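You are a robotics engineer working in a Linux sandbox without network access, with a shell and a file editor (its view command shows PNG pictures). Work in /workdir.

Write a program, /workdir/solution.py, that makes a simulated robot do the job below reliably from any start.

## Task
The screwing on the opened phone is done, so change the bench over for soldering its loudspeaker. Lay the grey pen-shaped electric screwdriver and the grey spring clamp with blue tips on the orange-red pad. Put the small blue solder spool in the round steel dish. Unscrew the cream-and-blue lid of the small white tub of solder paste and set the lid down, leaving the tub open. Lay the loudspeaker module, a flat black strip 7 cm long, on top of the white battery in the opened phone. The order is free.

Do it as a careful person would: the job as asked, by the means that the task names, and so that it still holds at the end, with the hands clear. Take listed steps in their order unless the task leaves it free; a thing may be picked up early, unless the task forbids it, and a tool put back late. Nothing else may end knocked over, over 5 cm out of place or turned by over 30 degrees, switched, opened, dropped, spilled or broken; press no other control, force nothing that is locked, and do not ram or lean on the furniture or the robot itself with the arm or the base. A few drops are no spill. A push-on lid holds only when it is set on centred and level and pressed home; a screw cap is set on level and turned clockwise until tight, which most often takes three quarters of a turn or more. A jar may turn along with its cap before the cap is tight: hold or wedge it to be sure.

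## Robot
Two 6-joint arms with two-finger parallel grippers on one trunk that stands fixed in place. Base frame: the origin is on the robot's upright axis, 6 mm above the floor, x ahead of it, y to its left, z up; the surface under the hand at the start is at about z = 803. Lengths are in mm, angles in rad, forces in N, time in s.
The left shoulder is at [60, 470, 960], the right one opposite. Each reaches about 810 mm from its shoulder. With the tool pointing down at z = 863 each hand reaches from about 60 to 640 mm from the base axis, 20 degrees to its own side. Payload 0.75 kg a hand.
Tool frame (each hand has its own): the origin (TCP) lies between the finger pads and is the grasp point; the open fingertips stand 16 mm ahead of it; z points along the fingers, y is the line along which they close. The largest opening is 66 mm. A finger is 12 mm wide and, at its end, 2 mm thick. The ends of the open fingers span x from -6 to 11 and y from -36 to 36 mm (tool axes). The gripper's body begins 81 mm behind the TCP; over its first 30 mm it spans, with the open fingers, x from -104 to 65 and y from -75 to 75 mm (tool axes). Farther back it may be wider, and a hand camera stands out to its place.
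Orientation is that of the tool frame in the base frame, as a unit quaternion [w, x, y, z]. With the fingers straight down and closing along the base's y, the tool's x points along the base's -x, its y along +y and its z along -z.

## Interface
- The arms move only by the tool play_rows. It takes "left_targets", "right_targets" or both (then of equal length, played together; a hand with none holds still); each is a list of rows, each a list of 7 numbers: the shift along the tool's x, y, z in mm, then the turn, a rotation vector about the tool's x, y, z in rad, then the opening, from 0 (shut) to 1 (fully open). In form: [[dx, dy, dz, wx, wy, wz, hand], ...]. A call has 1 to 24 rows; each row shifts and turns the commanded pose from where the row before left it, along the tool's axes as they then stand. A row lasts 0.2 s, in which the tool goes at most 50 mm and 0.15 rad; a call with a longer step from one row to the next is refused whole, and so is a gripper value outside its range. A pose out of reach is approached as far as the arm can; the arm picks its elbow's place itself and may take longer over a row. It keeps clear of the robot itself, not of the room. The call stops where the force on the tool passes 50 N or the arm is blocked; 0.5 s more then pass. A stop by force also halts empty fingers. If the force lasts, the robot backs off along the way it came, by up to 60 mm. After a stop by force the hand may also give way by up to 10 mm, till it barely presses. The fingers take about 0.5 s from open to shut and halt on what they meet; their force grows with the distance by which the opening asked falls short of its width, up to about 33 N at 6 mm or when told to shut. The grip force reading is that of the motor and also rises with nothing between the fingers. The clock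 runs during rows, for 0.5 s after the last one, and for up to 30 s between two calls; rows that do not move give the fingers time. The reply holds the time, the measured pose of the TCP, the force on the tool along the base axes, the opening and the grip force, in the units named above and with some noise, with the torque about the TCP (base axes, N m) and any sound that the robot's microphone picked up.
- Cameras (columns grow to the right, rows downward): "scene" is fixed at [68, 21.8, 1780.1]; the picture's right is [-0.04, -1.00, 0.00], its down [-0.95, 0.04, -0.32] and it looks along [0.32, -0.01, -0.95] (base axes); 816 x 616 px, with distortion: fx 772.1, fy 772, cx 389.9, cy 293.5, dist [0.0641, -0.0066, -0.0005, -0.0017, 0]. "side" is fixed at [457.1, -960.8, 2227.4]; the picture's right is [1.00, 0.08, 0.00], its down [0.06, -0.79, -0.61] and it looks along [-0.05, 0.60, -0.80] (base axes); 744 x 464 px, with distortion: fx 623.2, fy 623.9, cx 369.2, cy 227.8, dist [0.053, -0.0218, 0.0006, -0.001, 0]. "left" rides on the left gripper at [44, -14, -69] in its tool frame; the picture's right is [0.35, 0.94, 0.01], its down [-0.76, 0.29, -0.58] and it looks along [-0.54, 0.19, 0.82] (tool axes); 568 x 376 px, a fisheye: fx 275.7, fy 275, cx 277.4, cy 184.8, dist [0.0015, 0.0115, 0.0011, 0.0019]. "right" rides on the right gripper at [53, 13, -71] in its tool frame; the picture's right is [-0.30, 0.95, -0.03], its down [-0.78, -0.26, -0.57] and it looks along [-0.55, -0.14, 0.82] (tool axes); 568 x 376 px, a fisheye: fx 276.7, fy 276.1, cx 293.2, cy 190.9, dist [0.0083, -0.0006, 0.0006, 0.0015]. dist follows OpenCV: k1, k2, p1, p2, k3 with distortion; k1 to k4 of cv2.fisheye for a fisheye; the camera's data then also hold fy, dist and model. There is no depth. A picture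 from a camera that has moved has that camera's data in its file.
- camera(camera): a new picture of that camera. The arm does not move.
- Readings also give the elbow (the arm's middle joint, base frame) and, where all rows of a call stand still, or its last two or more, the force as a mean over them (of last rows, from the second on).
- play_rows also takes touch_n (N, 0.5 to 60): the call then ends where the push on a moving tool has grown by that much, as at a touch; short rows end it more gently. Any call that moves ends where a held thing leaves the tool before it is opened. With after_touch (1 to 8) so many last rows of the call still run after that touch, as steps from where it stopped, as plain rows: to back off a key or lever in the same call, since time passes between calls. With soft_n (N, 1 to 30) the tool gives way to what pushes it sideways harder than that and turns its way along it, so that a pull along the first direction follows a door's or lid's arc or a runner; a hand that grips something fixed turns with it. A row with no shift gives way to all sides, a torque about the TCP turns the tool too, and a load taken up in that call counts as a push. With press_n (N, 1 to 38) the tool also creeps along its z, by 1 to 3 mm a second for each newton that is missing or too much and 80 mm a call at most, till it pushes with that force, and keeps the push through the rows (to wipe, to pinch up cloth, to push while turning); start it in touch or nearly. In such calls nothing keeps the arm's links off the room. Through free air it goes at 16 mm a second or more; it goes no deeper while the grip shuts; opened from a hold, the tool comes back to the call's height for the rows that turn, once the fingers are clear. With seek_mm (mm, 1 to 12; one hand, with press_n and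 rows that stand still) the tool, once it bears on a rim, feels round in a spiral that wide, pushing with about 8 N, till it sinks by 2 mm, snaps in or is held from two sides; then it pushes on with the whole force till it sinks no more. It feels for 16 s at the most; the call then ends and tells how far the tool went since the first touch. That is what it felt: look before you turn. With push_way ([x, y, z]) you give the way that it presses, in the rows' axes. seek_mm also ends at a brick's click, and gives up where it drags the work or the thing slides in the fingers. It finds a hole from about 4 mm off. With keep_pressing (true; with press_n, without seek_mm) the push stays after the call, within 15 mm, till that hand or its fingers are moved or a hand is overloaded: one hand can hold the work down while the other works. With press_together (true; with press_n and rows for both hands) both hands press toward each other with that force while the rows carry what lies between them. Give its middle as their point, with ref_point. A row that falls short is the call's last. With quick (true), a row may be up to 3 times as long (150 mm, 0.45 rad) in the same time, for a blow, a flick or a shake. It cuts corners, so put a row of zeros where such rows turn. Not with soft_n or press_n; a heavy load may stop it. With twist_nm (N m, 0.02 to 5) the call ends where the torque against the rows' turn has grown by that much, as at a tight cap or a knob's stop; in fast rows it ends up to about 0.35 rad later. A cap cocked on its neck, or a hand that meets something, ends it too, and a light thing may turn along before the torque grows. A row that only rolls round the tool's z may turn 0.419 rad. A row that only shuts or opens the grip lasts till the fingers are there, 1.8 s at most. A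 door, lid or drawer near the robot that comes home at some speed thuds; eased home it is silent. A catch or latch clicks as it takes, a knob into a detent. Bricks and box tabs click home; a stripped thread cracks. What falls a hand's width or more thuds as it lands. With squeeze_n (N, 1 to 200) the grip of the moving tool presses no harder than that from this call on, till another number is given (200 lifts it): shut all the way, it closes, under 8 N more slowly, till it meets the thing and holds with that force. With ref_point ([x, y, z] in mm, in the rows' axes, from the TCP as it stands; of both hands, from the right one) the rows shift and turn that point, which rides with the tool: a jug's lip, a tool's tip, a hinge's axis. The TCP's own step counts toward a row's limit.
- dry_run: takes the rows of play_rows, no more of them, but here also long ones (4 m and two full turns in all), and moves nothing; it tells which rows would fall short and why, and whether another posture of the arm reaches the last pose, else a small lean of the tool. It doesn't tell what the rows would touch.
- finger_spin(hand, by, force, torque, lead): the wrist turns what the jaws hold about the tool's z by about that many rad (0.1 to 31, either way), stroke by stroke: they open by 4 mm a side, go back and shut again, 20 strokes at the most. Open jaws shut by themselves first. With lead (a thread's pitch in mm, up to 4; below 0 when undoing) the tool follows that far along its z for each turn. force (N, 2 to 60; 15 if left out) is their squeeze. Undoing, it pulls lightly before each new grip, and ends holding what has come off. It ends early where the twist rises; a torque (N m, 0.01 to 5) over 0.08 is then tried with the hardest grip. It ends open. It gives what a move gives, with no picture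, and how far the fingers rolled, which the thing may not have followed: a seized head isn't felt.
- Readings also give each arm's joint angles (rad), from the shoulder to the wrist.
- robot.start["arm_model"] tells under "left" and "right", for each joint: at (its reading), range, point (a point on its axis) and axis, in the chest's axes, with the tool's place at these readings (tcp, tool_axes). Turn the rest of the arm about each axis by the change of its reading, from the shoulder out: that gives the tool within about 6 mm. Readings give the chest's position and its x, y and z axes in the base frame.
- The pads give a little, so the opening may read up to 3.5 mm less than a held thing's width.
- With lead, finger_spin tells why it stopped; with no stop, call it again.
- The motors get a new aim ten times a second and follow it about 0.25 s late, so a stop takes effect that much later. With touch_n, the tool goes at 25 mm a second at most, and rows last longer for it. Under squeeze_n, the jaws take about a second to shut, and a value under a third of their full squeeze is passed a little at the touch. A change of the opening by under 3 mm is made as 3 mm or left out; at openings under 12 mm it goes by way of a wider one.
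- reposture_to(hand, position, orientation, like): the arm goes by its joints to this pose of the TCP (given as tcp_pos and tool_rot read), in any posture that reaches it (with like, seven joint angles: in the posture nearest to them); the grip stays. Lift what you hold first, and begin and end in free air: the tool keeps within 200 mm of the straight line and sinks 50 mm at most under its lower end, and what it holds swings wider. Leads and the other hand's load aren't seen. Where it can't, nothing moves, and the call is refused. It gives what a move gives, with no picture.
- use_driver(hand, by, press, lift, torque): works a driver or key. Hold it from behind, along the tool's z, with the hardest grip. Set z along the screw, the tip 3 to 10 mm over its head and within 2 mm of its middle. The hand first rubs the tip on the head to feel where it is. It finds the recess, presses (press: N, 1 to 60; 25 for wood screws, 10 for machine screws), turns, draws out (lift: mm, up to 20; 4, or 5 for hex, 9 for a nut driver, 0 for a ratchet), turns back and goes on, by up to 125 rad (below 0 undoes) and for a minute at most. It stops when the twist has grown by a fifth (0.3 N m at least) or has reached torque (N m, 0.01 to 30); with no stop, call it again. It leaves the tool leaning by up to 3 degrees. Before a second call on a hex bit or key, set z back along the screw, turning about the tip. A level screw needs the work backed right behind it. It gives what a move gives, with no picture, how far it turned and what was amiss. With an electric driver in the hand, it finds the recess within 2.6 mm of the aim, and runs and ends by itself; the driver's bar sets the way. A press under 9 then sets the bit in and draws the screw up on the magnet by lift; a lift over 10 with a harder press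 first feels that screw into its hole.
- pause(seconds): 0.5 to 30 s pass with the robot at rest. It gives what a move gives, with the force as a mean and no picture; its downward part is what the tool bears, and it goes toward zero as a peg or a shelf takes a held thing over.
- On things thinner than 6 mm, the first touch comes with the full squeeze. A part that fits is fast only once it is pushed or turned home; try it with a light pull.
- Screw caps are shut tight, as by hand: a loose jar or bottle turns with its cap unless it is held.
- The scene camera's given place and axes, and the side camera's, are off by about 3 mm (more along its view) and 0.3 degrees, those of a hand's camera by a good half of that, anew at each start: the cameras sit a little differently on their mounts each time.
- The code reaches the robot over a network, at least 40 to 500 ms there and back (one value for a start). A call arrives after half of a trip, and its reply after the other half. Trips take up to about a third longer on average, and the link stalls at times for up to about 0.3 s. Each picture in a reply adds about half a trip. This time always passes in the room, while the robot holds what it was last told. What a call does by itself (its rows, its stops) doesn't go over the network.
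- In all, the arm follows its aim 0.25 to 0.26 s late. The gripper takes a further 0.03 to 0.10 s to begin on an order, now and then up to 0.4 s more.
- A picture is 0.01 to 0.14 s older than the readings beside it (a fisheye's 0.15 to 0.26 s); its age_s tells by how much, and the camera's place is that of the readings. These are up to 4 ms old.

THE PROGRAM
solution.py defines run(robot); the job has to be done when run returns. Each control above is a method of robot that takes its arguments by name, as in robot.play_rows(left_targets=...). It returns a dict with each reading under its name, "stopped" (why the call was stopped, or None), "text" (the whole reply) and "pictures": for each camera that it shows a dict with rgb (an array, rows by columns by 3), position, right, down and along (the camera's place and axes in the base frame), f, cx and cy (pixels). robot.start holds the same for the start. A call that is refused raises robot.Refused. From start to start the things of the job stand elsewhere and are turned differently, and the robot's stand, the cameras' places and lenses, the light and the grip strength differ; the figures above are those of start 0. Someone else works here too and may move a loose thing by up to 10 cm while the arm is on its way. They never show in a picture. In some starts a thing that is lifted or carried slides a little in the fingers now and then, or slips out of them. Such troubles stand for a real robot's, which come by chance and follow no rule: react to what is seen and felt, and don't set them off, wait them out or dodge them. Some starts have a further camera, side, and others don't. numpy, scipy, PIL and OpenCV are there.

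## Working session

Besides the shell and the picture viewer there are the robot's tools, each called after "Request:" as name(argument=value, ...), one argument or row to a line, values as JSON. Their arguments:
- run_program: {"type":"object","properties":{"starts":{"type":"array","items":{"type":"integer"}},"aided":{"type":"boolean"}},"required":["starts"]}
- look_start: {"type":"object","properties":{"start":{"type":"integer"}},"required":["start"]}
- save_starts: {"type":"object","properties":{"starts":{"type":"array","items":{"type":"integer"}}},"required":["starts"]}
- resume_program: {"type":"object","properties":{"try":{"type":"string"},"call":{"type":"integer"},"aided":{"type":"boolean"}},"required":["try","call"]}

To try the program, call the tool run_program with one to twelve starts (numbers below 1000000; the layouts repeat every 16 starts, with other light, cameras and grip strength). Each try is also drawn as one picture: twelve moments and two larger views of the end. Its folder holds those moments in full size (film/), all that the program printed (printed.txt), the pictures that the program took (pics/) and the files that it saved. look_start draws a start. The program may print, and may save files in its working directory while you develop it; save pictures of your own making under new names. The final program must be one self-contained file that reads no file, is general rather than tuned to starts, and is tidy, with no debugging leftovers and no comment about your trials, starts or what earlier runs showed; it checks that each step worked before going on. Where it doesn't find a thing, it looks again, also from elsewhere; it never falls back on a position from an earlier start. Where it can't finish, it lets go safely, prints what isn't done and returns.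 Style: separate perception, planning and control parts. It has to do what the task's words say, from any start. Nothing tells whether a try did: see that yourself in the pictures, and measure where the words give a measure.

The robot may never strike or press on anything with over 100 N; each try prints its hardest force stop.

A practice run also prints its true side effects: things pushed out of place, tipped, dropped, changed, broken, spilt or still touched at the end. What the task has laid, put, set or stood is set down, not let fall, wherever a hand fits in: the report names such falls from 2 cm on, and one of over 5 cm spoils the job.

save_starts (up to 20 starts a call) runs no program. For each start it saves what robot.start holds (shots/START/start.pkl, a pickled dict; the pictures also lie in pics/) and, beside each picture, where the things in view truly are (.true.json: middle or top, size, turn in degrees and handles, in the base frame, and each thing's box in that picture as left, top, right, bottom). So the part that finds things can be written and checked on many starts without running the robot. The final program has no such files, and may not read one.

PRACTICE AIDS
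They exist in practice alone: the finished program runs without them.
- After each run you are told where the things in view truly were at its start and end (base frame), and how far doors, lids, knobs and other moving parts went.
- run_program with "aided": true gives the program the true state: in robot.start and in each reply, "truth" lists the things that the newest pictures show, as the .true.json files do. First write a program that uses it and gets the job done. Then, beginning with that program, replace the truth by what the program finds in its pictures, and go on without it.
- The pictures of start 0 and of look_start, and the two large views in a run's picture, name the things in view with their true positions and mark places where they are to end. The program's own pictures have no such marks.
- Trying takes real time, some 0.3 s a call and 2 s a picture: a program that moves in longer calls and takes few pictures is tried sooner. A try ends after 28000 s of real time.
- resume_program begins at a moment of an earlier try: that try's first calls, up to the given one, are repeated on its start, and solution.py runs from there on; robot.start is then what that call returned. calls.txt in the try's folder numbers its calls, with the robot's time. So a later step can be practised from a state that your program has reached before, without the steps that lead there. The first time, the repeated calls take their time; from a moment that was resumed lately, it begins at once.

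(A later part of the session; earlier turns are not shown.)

```bash
cd /workdir && cat src/a_geometry.py src/b_views.py src/d_things.py src/dd_bench.py
```

```text
"""Change a phone-repair bench over from screwing to soldering.

The parts, in order: geometry, perception, planning, control and the job.
Lengths are in mm and angles in rad. Poses are 4 x 4 matrices in the base frame.
"""
import itertools
from contextlib import suppress
from dataclasses import dataclass, replace
from functools import cached_property

import cv2
import numpy as np
from scipy import ndimage, sparse
from scipy.optimize import least_squares, minimize
from scipy.sparse.csgraph import dijkstra
from scipy.spatial.transform import Rotation

HANDS = ("left", "right")
SIDE = {"left": 1, "right": -1}


class Trouble(Exception):
    """A step did not work, or cannot be done as things stand."""


class NoWay(Trouble):
    """An arm has no free way to a pose."""


# =============================================================================
# Geometry: poses and the arms' kinematics
# =============================================================================

X, Y, Z = 0, 1, 2
UP = np.array([0.0, 0.0, 1.0])
UPPER_ARM = np.array([59.55, 0.0, 300.0])
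FOREARM = 300.0
WRIST_TO_TCP = 199.7
FULL_OPENING = 66.0
FINGERTIP = np.array([2.5, 0.0, 16.0])  # midway between the fingers' ends, in tool axes
FINGER_HALF_WIDTH = 6.0
# Inside the joints' ranges, and away from a straight elbow and a straight wrist.
JOINT_LOW = np.array([-2.9, -1.7, 0.40, -2.85, 0.28, -2.88])
JOINT_HIGH = np.array([2.9, 1.16, 3.0, 2.85, 2.1, 2.88])


def spin(axis, angle):
    """Poses that turn about a coordinate axis."""
    angle = np.asarray(angle, float)
    pose = np.zeros(angle.shape + (4, 4))
    i, j = (axis + 1) % 3, (axis + 2) % 3
    pose[..., axis, axis] = pose[..., 3, 3] = 1
    pose[..., i, i] = pose[..., j, j] = np.cos(angle)
    pose[..., j, i], pose[..., i, j] = np.sin(angle), -np.sin(angle)
    return pose


def shift(offset):
    """Poses that only shift."""
    offset = np.asarray(offset, float)
    pose = np.tile(np.eye(4), offset.shape[:-1] + (1, 1))
    pose[..., :3, 3] = offset
    return pose


def from_step(step):
    """Poses from six numbers: a shift and a rotation vector."""
    step = np.asarray(step, float)
    pose = shift(step[..., :3])
    pose[..., :3, :3] = Rotation.from_rotvec(step[..., 3:]).as_matrix()
    return pose


def step_between(first, second):
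    """The shift and rotation vector, in the first pose's axes, that lead to the second."""
    pose = np.linalg.inv(first) @ second
    return np.concatenate([place_of(pose), Rotation.from_matrix(pose[..., :3, :3]).as_rotvec()], -1)


def place_of(pose):
    return pose[..., :3, 3]


def yaw_of(pose):
    return np.arctan2(pose[..., 1, 0], pose[..., 0, 0])


def apply(pose, points):
    """Points given in one pose's axes, in the frame of that pose."""
    return np.asarray(points, float) @ pose[:3, :3].T + place_of(pose)


def norm(vectors):
    return np.linalg.norm(vectors, axis=-1)


def hand_pose(tips, yaw, pitch=0.0, lean=0.0):
    """The tool pose that has the fingertips at a point.

    The hand's camera looks toward yaw. Pitch tips the fingers that way and lean to the side.
    """
    return shift(tips) @ spin(Z, yaw) @ spin(X, lean) @ spin(Y, np.pi - pitch) @ shift(-FINGERTIP)


def tips_of(pose):
    return place_of(pose @ shift(FINGERTIP))


def shoulder_of(hand):
    return np.array([60.0, 470.0 * SIDE[hand], 960.0])


def arm_frames(hand, joints):
    """The forearm's and the wrist link's frames (at the wrist, x outward) and the tool pose."""
    waist, shoulder, elbow, twist, bend, roll = np.moveaxis(np.asarray(joints, float), -1, 0)
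    way = -SIDE[hand]
    forearm = (shift(shoulder_of(hand)) @ spin(Z, way * waist) @ spin(Y, shoulder) @ shift(UPPER_ARM)
               @ spin(Y, elbow - np.pi / 2) @ shift([FOREARM, 0, 0]) @ spin(X, way * twist))
    wrist = forearm @ spin(Y, bend)
    return forearm, wrist, wrist @ spin(X, way * roll) @ (shift([WRIST_TO_TCP, 0, 0]) @ spin(Y, np.pi / 2))


def tool_pose(hand, joints):
    return arm_frames(hand, joints)[2]


def joints_for(hand, pose):
    """Joint angles for tool poses. A pose out of reach gives a straight elbow."""
    way = -SIDE[hand]
    wrist = place_of(pose) - WRIST_TO_TCP * pose[..., :3, Z] - shoulder_of(hand)
    heading = np.arctan2(wrist[..., Y], wrist[..., X])
    rise = np.arctan2(wrist[..., Z], norm(wrist[..., :2]))
    span, upper = norm(wrist), norm(UPPER_ARM)
    upper_rise = rise + np.arccos(np.clip((upper**2 + span**2 - FOREARM**2) / (2 * upper * span), -1, 1))
    fore_rise = rise - np.arccos(np.clip((FOREARM**2 + span**2 - upper**2) / (2 * FOREARM * span), -1, 1))
    shoulder = np.arctan2(UPPER_ARM[Z], UPPER_ARM[X]) - upper_rise
    rest = spin(Y, fore_rise) @ spin(Z, -heading) @ pose @ spin(Y, -np.pi / 2)
    return np.stack([way * heading, shoulder, np.pi / 2 - fore_rise - shoulder,
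                     way * np.arctan2(rest[..., 1, 0], -rest[..., 2, 0]),
                     np.arccos(np.clip(rest[..., 0, 0], -1, 1)),
                     way * np.arctan2(rest[..., 0, 1], rest[..., 0, 2])], -1)


def within_range(joints):
    return np.all((joints > JOINT_LOW) & (joints < JOINT_HIGH), -1)
# =============================================================================
# Perception: pictures and their geometry
# =============================================================================

# Corners of one finger in tool axes, with y counted outward from its pad.
FINGER_CORNERS = np.array([(7.8, 0.5, 16), (-2.1, 0.5, 16), (7.8, 2.3, 16), (-2.1, 2.3, 16),
                           (20.5, 7.1, -45), (-24.7, 7.1, -45), (20.5, 27.8, -45), (-24.7, 27.8, -45),
                           (20.5, 7.1, -70), (-24.7, 7.1, -70)])
# Stretches of its outline as the hand's camera sees it: two corners, and shares of the way between them.
FINGER_OUTLINE = ((6, 2, 0.45, 0.95), (0, 1, 0.25, 0.75), (1, 5, 0.05, 0.55))
FISHEYE_FIELD = 1.02


def finger_corners(opening):
    return [(FINGER_CORNERS + [0, opening / 2, 0]) * [1, side, 1] for side in (1, -1)]


@dataclass(eq=False)
class View:
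    """One picture. The camera's pose has x to the picture's right, y down and z along the view."""
    camera: str
    rgb: np.ndarray
    lens: dict
    given: np.ndarray  # the camera's pose as it was reported
    pose: np.ndarray  # and as it is best known
    valid: np.ndarray  # 1 where the picture shows the bench and nothing in front of it
    joints: np.ndarray = None  # as read, if the camera rides on a hand
    opening: float = 0.0

    @classmethod
    def of(cls, camera, picture, joints=None, opening=0.0):
        pose = shift(picture["position"])
        left, _, right = np.linalg.svd(np.transpose([picture[axis] for axis in ("right", "down", "along")]))
        pose[:3, :3] = left @ right
        lens = {"fisheye": picture.get("model") == "fisheye",
                "focal": np.array([picture["f"], picture.get("fy", picture["f"])]),
                "centre": np.array([picture["cx"], picture["cy"]]),
                "dist": np.r_[picture.get("dist", []), np.zeros(5)][:5]}
        rgb = np.ascontiguousarray(picture["rgb"], np.uint8)
        off_axis = norm((np.indices(rgb.shape[1::-1]).T - lens["centre"]) / lens["focal"])
        valid = np.ascontiguousarray(off_axis < (FISHEYE_FIELD if lens["fisheye"] else np.inf), np.uint8)
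        return cls(camera, rgb, lens, pose, pose, valid, joints, opening)

    def pixels_of(self, local):
        """Pixels of points given in the camera's axes."""
        k1, k2, k3, k4, k5 = self.lens["dist"]
        if self.lens["fisheye"]:
            across = np.hypot(local[..., X], local[..., Y]) + 1e-9
            angle = np.arctan2(across, local[..., Z])
            square = np.minimum(angle**2, 1.5)
            bent = angle * (1 + square * (k1 + square * (k2 + square * (k3 + square * k4))))
            plane = local[..., :2] * (bent / across)[..., None]
        else:
            x, y = np.moveaxis(local[..., :2] / np.maximum(local[..., Z:], 1), -1, 0)
            square = np.minimum(x * x + y * y, 2)
            gain = 1 + square * (k1 + square * (k2 + square * k5))
            plane = np.stack([x * gain + 2 * k3 * x * y + k4 * (square + 2 * x * x),
                              y * gain + 2 * k4 * x * y + k3 * (square + 2 * y * y)], -1)
        return plane * self.lens["focal"] + self.lens["centre"]

    def project(self, points):
        return self.pixels_of((points - place_of(self.pose)) @ self.pose[:3, :3])

    def pixel_size(self, point):
        return norm(point - place_of(self.pose)) / self.lens["focal"][0]

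    def hide(self, corners):
        """Mask what a convex body covers, given by its corners in the camera's axes."""
        edges = np.linspace(corners[:, None], corners[None], 7).reshape(-1, 3)
        hull = cv2.convexHull(np.clip(self.pixels_of(edges), -3000, 3000).astype(np.int32))
        cv2.fillConvexPoly(self.valid, hull, 0)
        cv2.polylines(self.valid, [hull], True, 0, 12 if self.lens["fisheye"] else 3)

    def hide_balls(self, centres, radii):
        for pixel, radius in zip(self.project(centres), radii / self.pixel_size(centres)):
            cv2.circle(self.valid, np.clip(pixel, -3000, 3000).astype(int), int(radius) + 2, 0, -1)

    def blur_for(self, grid):
        """The blur, in pixels, that keeps a level grid's samples from missing anything."""
        return 0.4 * norm(grid[0, 1] - grid[0, 0]) / self.pixel_size(grid[::8, ::8]).min()

    @cached_property
    def shades(self):
        """Lightness, redness and blueness as logarithms, without the camera's colour cast."""
        red, green, blue = np.moveaxis(np.log(blurred(self.rgb, 0.6) + 8), -1, 0)
        shades = np.stack([(red + green + blue) / 3, red - green, blue - green], -1)
        pale = shades[(shades[..., 0] > 4.9) & (self.rgb.max(-1) < 252) & (norm(shades[..., 1:]) < 0.25)]
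        if len(pale) > 200:
            shades[..., 1:] -= np.median(pale[pale[:, 0] >= np.median(pale[:, 0]), 1:], 0)
        return shades


def blurred(image, width):
    return cv2.GaussianBlur(image.astype(np.float32), (0, 0), width)


def sample(image, pixels):
    """An image's values at an array of pixels; zero outside it."""
    if not pixels.size:
        return np.zeros(pixels.shape[:-1] + image.shape[2:], image.dtype)
    grid = pixels.astype(np.float32).reshape(-1, pixels.shape[-2], 2)
    return cv2.remap(image, grid, None, cv2.INTER_LINEAR).reshape(pixels.shape[:-1] + image.shape[2:])


def level_grid(low, high, height, cell):
    """Points of a level rectangle, indexed by x and then y."""
    xs, ys = np.meshgrid(np.arange(low[X], high[X], cell), np.arange(low[Y], high[Y], cell), indexing="ij")
    return np.stack([xs, ys, np.full_like(xs, height)], -1)
# =============================================================================
# Perception: the things of the job, found by their outlines and colours
# =============================================================================

# Ranges of lightness, redness and blueness, as View.shades gives them.
COLOURS = {"black": ((0, 3.9), (-0.5, 0.3), (-0.3, 1.2)),
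           "charcoal": ((0, 4.9), (-0.14, 0.06), (-0.12, 0.2)),
           "slate": ((3.7, 5), (-0.12, 0.01), (-0.07, 0.12)),
           "grey": ((4.5, 6), (-0.12, 0.06), (-0.12, 0.14)),
           "white": ((4.9, 6), (-0.1, 0.1), (-0.15, 0.12)),
           "cream": ((4.9, 6), (-0.05, 0.15), (-0.35, 0)),
           "yellow": ((4.9, 6), (-0.05, 0.2), (-1.2, -0.15)),
           "orange": ((4.4, 6), (0.42, 1.2), (-1, -0.06)),
           "green": ((4.2, 6), (-2, -0.35), (-0.9, -0.15)),
           "cyan": ((4.2, 6), (-2, -0.15), (-0.02, 0.6)),
           "blue": ((4.1, 6), (-1, 0.1), (0.3, 2)),
           "wood": ((3.7, 5.3), (0.03, 0.6), (-0.3, 0.25))}
EVEN_COLOURS = ("slate",)  # of matt faces, which are equally light all over
SHADE_WEIGHTS = np.array([1, 2.5, 1.5], np.float32)
FOUND = 0.5  # the least score of a thing that is really there


def likeness(shades, colour):
    """From 1 for shades within a colour's ranges down to 0 for those well outside."""
    if colour.startswith("not "):
        return 1 - likeness(shades, colour[4:])
    low, high = np.transpose(COLOURS[colour]).astype(np.float32)
    outside = np.maximum(np.maximum(low - shades, shades - high), 0)
    return np.maximum(1 - outside @ np.array([2, 10, 8], np.float32), 0)


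def disc(radius, height, x=0, y=0, slope=0.0, arc=(0, 2 * np.pi)):
    angles = np.linspace(*arc, 33)
    return np.c_[x + radius * np.cos(angles) * np.cos(slope), y + radius * np.sin(angles),
                 height + radius * np.cos(angles) * np.sin(slope)]


def polygon(height, *corners):
    return np.c_[corners, np.full(len(corners), float(height))]


def mirrored(height, *corners):
    return polygon(height, *corners, *((x, -y) for x, y in corners[::-1]))


def lid_faces(height):
    return [("cream", disc(19.2, height)), ("yellow", disc(15.5, height)),
            ("cyan", disc(15.5, height, arc=(0.43, np.pi - 0.43)))]


class Kind:
    """How a thing of usual size looks from above, as coloured faces that are painted in turn."""

    def __init__(self, name, faces, headings=range(0, 360, 4), size_spread=0.02, beside=None):
        self.name, self.faces, self.headings, self.size_spread = name, faces, headings, size_spread
        corners = np.vstack([outline for _, outline in faces])
        self.low, self.high = corners.min(0) * [1, 1, 0], corners.max(0)
        self.radius = norm(corners[:, :2]).max()
        self.is_round = np.isclose(self.radius, self.high[X])
        edges = []
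        for _, outline in faces:
            ring = np.vstack([outline, outline[:1]])
            lengths = np.r_[0, np.cumsum(norm(np.diff(ring, axis=0)))]
            at = np.arange(0.6, lengths[-1], self.radius / 24)
            edges.append([np.transpose([np.interp(at + on, lengths, values) for values in ring.T]) for on in (0, 0.01)])
        self.edges, ahead = np.concatenate(edges, 1)
        self.tangents = (ahead - self.edges) / 0.01
        self.level = np.median(self.edges[:, Z])
        spots = {colour: [] for colour in [*dict(faces), beside] if colour}
        for spot in np.random.default_rng(0).uniform(self.low - 8, self.high + 8, (1500, 3)):
            depths = np.array([cv2.pointPolygonTest(outline[:, :2].astype(np.float32), spot[:2], True) for _, outline in faces])
            if depths.max() > 0 and np.abs(depths).min() > 0.8:
                colour, outline = faces[np.flatnonzero(depths > 0)[-1]]
                spots.get(colour, []).append([*spot[:2], outline[:, Z].mean()])
            elif beside and -8 < depths.max() < -4:
                spots[beside].append([*spot[:2], 0])
        self.spots = {colour: np.array(points) for colour, points in spots.items()}


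PAD = Kind("pad", [("cyan", polygon(10, (-142, 208), (95, 235), (100, 150), (-96, 152), (-88, -152), (-109, -153))),
                   ("orange", polygon(16, (-91, 146), (94, 143), (93, -140), (-81, -152)))], range(-40, 41, 2))
MICROSCOPE = Kind("microscope", [(colour, disc(radius, 478, 0, y, 0.55))
< truncated lines 336-337 >
..."screwdriver", [("grey", mirrored(9.5, (-72, 5), (-68, 7.5), (-58, 9.3), (58.5, 9.3))),
                              ("charcoal", mirrored(9.5, (58.5, 8.7), (75.5, 8.7))),
                              ("charcoal", mirrored(18, (-11.5, 1.5), (-8.5, 4), (18, 4), (21, 1.5)))], range(0, 360, 3))
CLAMP = Kind("clamp", [("grey", polygon(11, (-45.5, 14.3 * side), (20, 6.7 * side), (20, 4 * side), (-45.5, 11.6 * side)))
                       for side in (1, -1)]
             + [("grey", disc(6.3, 12)), ("blue", mirrored(11, (20.5, 9.2), (35.5, 7.8)))], size_spread=0.08)
SPEAKER = Kind("loudspeaker", [("slate", polygon(3.5, (-36, 6), (4.5, 9.5), (15, 7.3), (35.5, 6.8), (35.5, -2.5),
                                                    (22, -9.3), (-34, -3.3)))], beside="not slate")
PHONE = Kind("phone", [(None, mirrored(11, (-71, 32), (-64, 40), (93, 40), (100, 32))),
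                       ("white", polygon(10, (-42, 35), (42, 35), (42, 24), (24, 22), (22, 9.5), (1, 9.5), (1, -22),
                                         (42, -23), (42, -35), (-42, -35))),
                       ("charcoal", polygon(10, (42, 24), (24, 22), (22, 9.5), (1, 9.5), (1, -22), (42, -23))),
                       ("green", polygon(10, (-5, 35), (20, 35), (20, 18), (14, 11), (1, 11), (-5, 18)))])
SPOOL = Kind("spool", [("blue", disc(16.7, 28)), ("black", disc(7.2, 28))], [0], size_spread=0.06)
DISH = Kind("dish", [("grey", disc(47.5, 20)), ("grey", disc(36, 2))], [0], size_spread=0.06)
OPEN_TUB = Kind("open tub", [("white", disc(17.5, 18)), (None, disc(15, 18))], [0])
TUB = Kind("tub", lid_faces(21.5), range(0, 360, 15))
LID = Kind("lid", lid_faces(7.5), range(0, 360, 15))


@dataclass
class Thing:
    """A thing of some kind as it lies: its foot's place, its heading and its size against the usual."""
    kind: Kind
    place: np.ndarray
    yaw: float
    scale: float
    score: float = 0.0

    @property
    def pose(self):
        return shift(self.place) @ spin(Z, self.yaw)

    def at(self, points):
        """Points of the kind's model, in the base frame."""
        return apply(self.pose, np.asarray(points) * self.scale)

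    def own(self, points):
        """Points of the base frame, in the kind's model."""
        return apply(np.linalg.inv(self.pose), points) / self.scale

    def is_over(self, points, border=0.0):
        """Which points lie within the thing's rectangle and a border round it."""
        own = self.own(points)[..., :2]
        return np.all((own > self.kind.low[:2] - border) & (own < self.kind.high[:2] + border), -1)

    def covers(self, point, face=0):
        hull = cv2.convexHull(self.kind.faces[face][1][:, :2].astype(np.float32))
        return cv2.pointPolygonTest(hull, self.own(point)[:2], False) > 0


def outline_steps(view, thing, span):
    """The change of shade across and along a thing's edges, over twice a span in mm, and which are seen."""
    along = max(span, view.pixel_size(thing.place)) / thing.scale * thing.kind.tangents
    across = np.cross(along, UP)
    pixels = view.project(thing.at(thing.kind.edges + np.array([across, -across, along, -along])))
    shades = sample(view.shades, pixels) * SHADE_WEIGHTS
    return norm(shades[0] - shades[1]), norm(shades[2] - shades[3]), sample(view.valid, pixels).all(0)


def seen_share(view, thing):
    return well_seen(view, thing.at(thing.kind.edges)).mean()


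def score_in(view, thing):
    """From 0 to 1, how well a view bears out a thing's edges and colours."""
    across, along, seen = outline_steps(view, thing, 1.0)
    edges = np.sum(seen * (across**2 - along**2) / (across**2 + along**2 + 0.12**2)) / max(seen.sum(), 0.8 * len(seen))
    colours = []
    for colour, spots in thing.kind.spots.items():
        pixels = view.project(thing.at(spots))
        seen = sample(view.valid, pixels) > 0
        shades = sample(view.shades, pixels)[seen]
        alike = likeness(shades, colour)
        if colour in EVEN_COLOURS and seen.any():
            alike *= np.abs(shades[:, 0] - np.median(shades[:, 0])) < 0.17
        colours.append((alike.sum() + 0.5) / (seen.sum() + 1))
    return max(edges, 0) * np.sqrt(np.mean(colours) * np.min(colours))


def fit_thing(views, thing, scale, spans=(2.0, 0.7), height_spread=0.5):
    """Shift, turn, raise and size a thing until its edges lie on those in the views."""
    units = np.array([1, 1, height_spread, 1 / thing.kind.radius, 1 / thing.kind.radius])
    weights = [outline_steps(view, thing, 4.0)[2] / view.pixel_size(thing.place)**2 for view in views]

    def moved(step):
        step = step * units
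        return replace(thing, place=thing.place + step[:3], yaw=thing.yaw + step[3], scale=thing.scale + step[4])

    def cost(step, span):
        trial = moved(step)
        strength = np.log1p(np.array([outline_steps(view, trial, span)[0] for view in views]) / 0.15)
        unusual = step[Z]**2 + ((trial.scale / scale - 1) / thing.kind.size_spread)**2
        return 0.004 * unusual - np.sum(strength * weights) / (np.sum(weights) + 1e-6)

    step = np.zeros(5)
    for span in spans:
        step = minimize(cost, step, (span,), "Nelder-Mead", options={
            "initial_simplex": step + span * np.eye(6, 5), "xatol": 0.05, "fatol": 1e-3, "maxfev": 200}).x
    best = moved(step)
    return replace(best, score=score_in(views[0], best))


def evidence(view, grid, colours):
    """Maps over a level grid: two of the edges' direction, and one of the likeness to each colour."""
    pixels = view.project(grid)
    shades = sample(blurred(view.shades, view.blur_for(grid)), pixels)
    by_x, by_y = np.gradient(shades * SHADE_WEIGHTS, axis=(0, 1))
    xx, yy, xy = (by_x * by_x).sum(-1), (by_y * by_y).sum(-1), (by_x * by_y).sum(-1)
    strength = xx + yy + 0.07**2
    seen = cv2.erode(well_seen(view, grid).astype(np.uint8), None)
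    return [seen * (xx - yy) / strength, seen * 2 * xy / strength,
            *(np.where(seen, likeness(shades, colour), np.float32(0.6)) for colour in colours)]


def candidates(view, kind, scale, ground, area, count=4):
    """The likeliest few places and headings of a kind within an area, from one view."""
    cell = max(np.sqrt(kind.radius) / 4.5, 0.8 * view.pixel_size(np.r_[place_of(view.pose)[:2], ground + kind.level]))
    sizes = scale * (1 + kind.size_spread * np.array([-1, 0, 1] if kind.size_spread > 0.03 else [0]))
    half = int(sizes.max() * (kind.radius + 8) / cell) + 1
    grid = level_grid(np.array(area[0]) - half * cell, np.array(area[1]) + half * cell, ground + scale * kind.level, cell)
    maps = evidence(view, grid, kind.spots)

    def gathered(image, points, weights):
        kernel = np.zeros((2 * half + 1,) * 2, np.float32)
        np.add.at(kernel, tuple(np.round(points[:, :2] / cell + half).astype(int).T), weights / len(points))
        return cv2.matchTemplate(image, kernel, cv2.TM_CCORR)

    found = []
    for size, yaw in itertools.product(sizes, np.radians(kind.headings)):
        trial = Thing(kind, np.zeros(3), yaw, size)
        edges, twice = trial.at(kind.edges), 2 * (np.arctan2(kind.tangents[:, Y], kind.tangents[:, X]) + yaw)
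        scores = gathered(maps[0], edges, -np.cos(twice)) + gathered(maps[1], edges, -np.sin(twice))
        colours = [gathered(image, trial.at(spots), 1) for image, spots in zip(maps[2:], kind.spots.values())]
        scores *= np.mean(colours, 0) + np.min(colours, 0)
        for _ in range(2):
            i, j = np.unravel_index(scores.argmax(), scores.shape)
            found.append(replace(trial, place=np.r_[grid[i + half, j + half, :2], ground], score=scores[i, j] / 2))
            scores[max(i - half, 0):i + half, max(j - half, 0):j + half] = 0
    best = []
    for thing in sorted(found, key=lambda each: -each.score):
        if thing.score > 0.15 and all(norm(thing.place - other.place) > 12 or np.cos(thing.yaw - other.yaw) < 0.8 for other in best):
            best.append(thing)
    return best[:count]
# =============================================================================
# Perception: the bench as a whole
# =============================================================================

# The microscope as rounded boxes (low corner, high corner, radius), from the bench under its lens.
MICROSCOPE_PARTS = (((0, 0, 228), (0, 0, 370), 37),  # body
                    ((-14, -14, 208), (14, 14, 230), 14),  # lens ring
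                    ((-45, -9, 148), (-45, -9, 190), 4),  # needle of the hanging probe
                    ((-45, -9, 185), (-45, -9, 320), 8),  # its handle
                    ((-48, -60, 280), (250, -9, 335), 0),  # its holder and lead
                    ((-20, -54, 368), (42, 54, 425), 0),  # head
                    ((-55, -52, 410), (0, 52, 480), 0),  # eyepiece tubes
                    ((-82, -52, 445), (-30, 52, 495), 0),  # eyepieces
                    ((30, -30, 285), (280, 55, 385), 0))  # focus drive and boom
LENS_AHEAD = np.array([65.0, 0, 0])  # of the eyepieces
USUAL_HEIGHT = 807.0  # of a bench whose things have their usual size


def around(place, reach):
    return place[:2] - reach, place[:2] + reach


class Bench:
    """Where things are on the bench, as far as the views show it."""

    def __init__(self, calibration, scene, hand_views):
        self.calibration, self.things = calibration, {}
        for view in (scene, *hand_views):
            calibration.enter(view)
        calibration.height = rough_height(scene, hand_views)
        self.find_fixtures([scene])
        for view in hand_views:
            calibration.tie(view)

    @property
    def height(self):
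        return self.calibration.height

    @property
    def scale(self):
        return self.height / USUAL_HEIGHT

    @property
    def views(self):
        """The views of the bench, newest first."""
        return [view for view in self.calibration.views[::-1]
                if view.camera not in HANDS or view in self.calibration.landmarks]

    def find_fixtures(self, views):
        for kind in (MICROSCOPE, PAD):
            if not self.locate(kind, views, least=0.3):
                raise Trouble(f"the {kind.name} was not found")
            for view in views:
                self.hide_microscope(view)
        self.things[MICROSCOPE].yaw = self.things[PAD].yaw

    def hide_microscope(self, view):
        for low, high, radius in MICROSCOPE_PARTS:
            corners = list(itertools.product(*zip(LENS_AHEAD + low - 0.8 * radius, LENS_AHEAD + high + 0.8 * radius)))
            view.hide(apply(np.linalg.inv(view.pose), self.things[MICROSCOPE].at(corners)))

    def add(self, view):
        self.calibration.enter(view)
        if view.camera in HANDS:
            self.calibration.tie(view)
        else:
            self.find_fixtures([view])
        return view

    def ground(self, kind, place):
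        """The height of what a thing of this kind would rest on at a place."""
        supports = () if kind in (PAD, MICROSCOPE) else ((PAD, 1, 16), (PAD, 0, 10), (PHONE, 0, 10), (DISH, 1, 2))
        tops = [top for support, face, top in supports
                if support is not kind and support in self.things and self.things[support].covers(place, face)]
        return self.height + self.scale * max(tops, default=0)

    def sightings(self, view, kind, level, area):
        """What may be a thing of this kind in one view, fitted to it."""
        grid = level_grid(area[0] - kind.radius, area[1] + kind.radius, level + self.scale * kind.level, 8.0)
        seen = np.clip(grid[well_seen(view, grid)][:, :2], *area)
        for thing in candidates(view, kind, self.scale, level, (seen.min(0), seen.max(0) + 4)) if len(seen) else ():
            yield fit_thing([view], seated(view, thing, self.ground(kind, thing.place)), self.scale)

    def borne_out(self, thing, views):
        """A thing fitted to the views that show it best, with their mean score."""
        showing = [view for view in views if seen_share(view, thing) > 0.7][:6]
        scores = np.array([fit_thing([view], thing, self.scale, (1.2,)).score for view in showing])
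        best = np.argsort(-scores)[:3]
        good = [showing[index] for index in best if scores[index] > FOUND]
        fitted = fit_thing(good, thing, self.scale) if good else thing
        return replace(fitted, score=scores[best].mean() if showing else thing.score)

    def locate(self, kind, views, area=BENCH_AREA, least=FOUND):
        """Look for a thing in some views and note where it is. Gives None if they do not show it."""
        best = None
        expected = self.ground(kind, np.r_[np.mean(area, 0), 0]) if area is not BENCH_AREA else self.height
        for level, view in itertools.product((expected, 2 * self.height + 14 - expected), views):
            for thing in self.sightings(view, kind, level, area):
                if thing.score > 0.8 * least and not self.is_taken(thing):
                    thing = self.borne_out(thing, views)
                    if thing.score > (best.score if best else least):
                        best = thing
            if best and best.score > least + 0.12:
                break
        if best:
            self.things[kind] = best
        return best

    def is_taken(self, thing):
        """Whether what looks like the loudspeaker is a part of the screwdriver."""
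        return thing.kind is SPEAKER and DRIVER in self.things and self.things[DRIVER].covers(thing.place)

    def room(self, colour, level, area, leaving):
        """A function that tells how far points lie inside what is bare and of one colour, once a thing has left."""
        grid = level_grid(*area, level, 1.5)
        bare, known = np.ones(grid.shape[:2], bool), np.zeros((2,) + grid.shape[:2], bool)
        for view in self.views:
            judged = known[int(view.camera in HANDS)]  # each cell by its newest fixed view and its newest moving one
            shades = blurred(sample(blurred(view.shades, view.blur_for(grid)), view.project(grid)), 0.7)
            steps = norm(np.concatenate(np.gradient(shades * SHADE_WEIGHTS, axis=(0, 1)), -1))
            new = ndimage.binary_erosion(well_seen(view, grid), iterations=2, border_value=1) & ~judged
            bare &= ~new | (likeness(shades, colour) > 0.3) & (steps < 0.14)
            judged |= new
        bare &= known.any(0)
        if abs(leaving.place[Z] - level) < 3:
            bare |= leaving.is_over(grid, 10)
        for kind, thing in self.things.items():
            if kind not in (PAD, MICROSCOPE, leaving.kind):
                bare &= ~thing.is_over(grid)
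        depth = 1.5 * ndimage.distance_transform_edt(np.pad(bare[1:-1, 1:-1], 1)).astype(np.float32)
        return lambda points: sample(depth, (points - grid[0, 0])[..., 1::-1] / 1.5)


def seated(view, thing, ground):
    """A thing moved along a view's line of sight until it rests at a height."""
    ray = thing.at(thing.kind.level * UP) - place_of(view.pose)
    return replace(thing, place=thing.place + ray * (ground - thing.place[Z]) / ray[Z])
```

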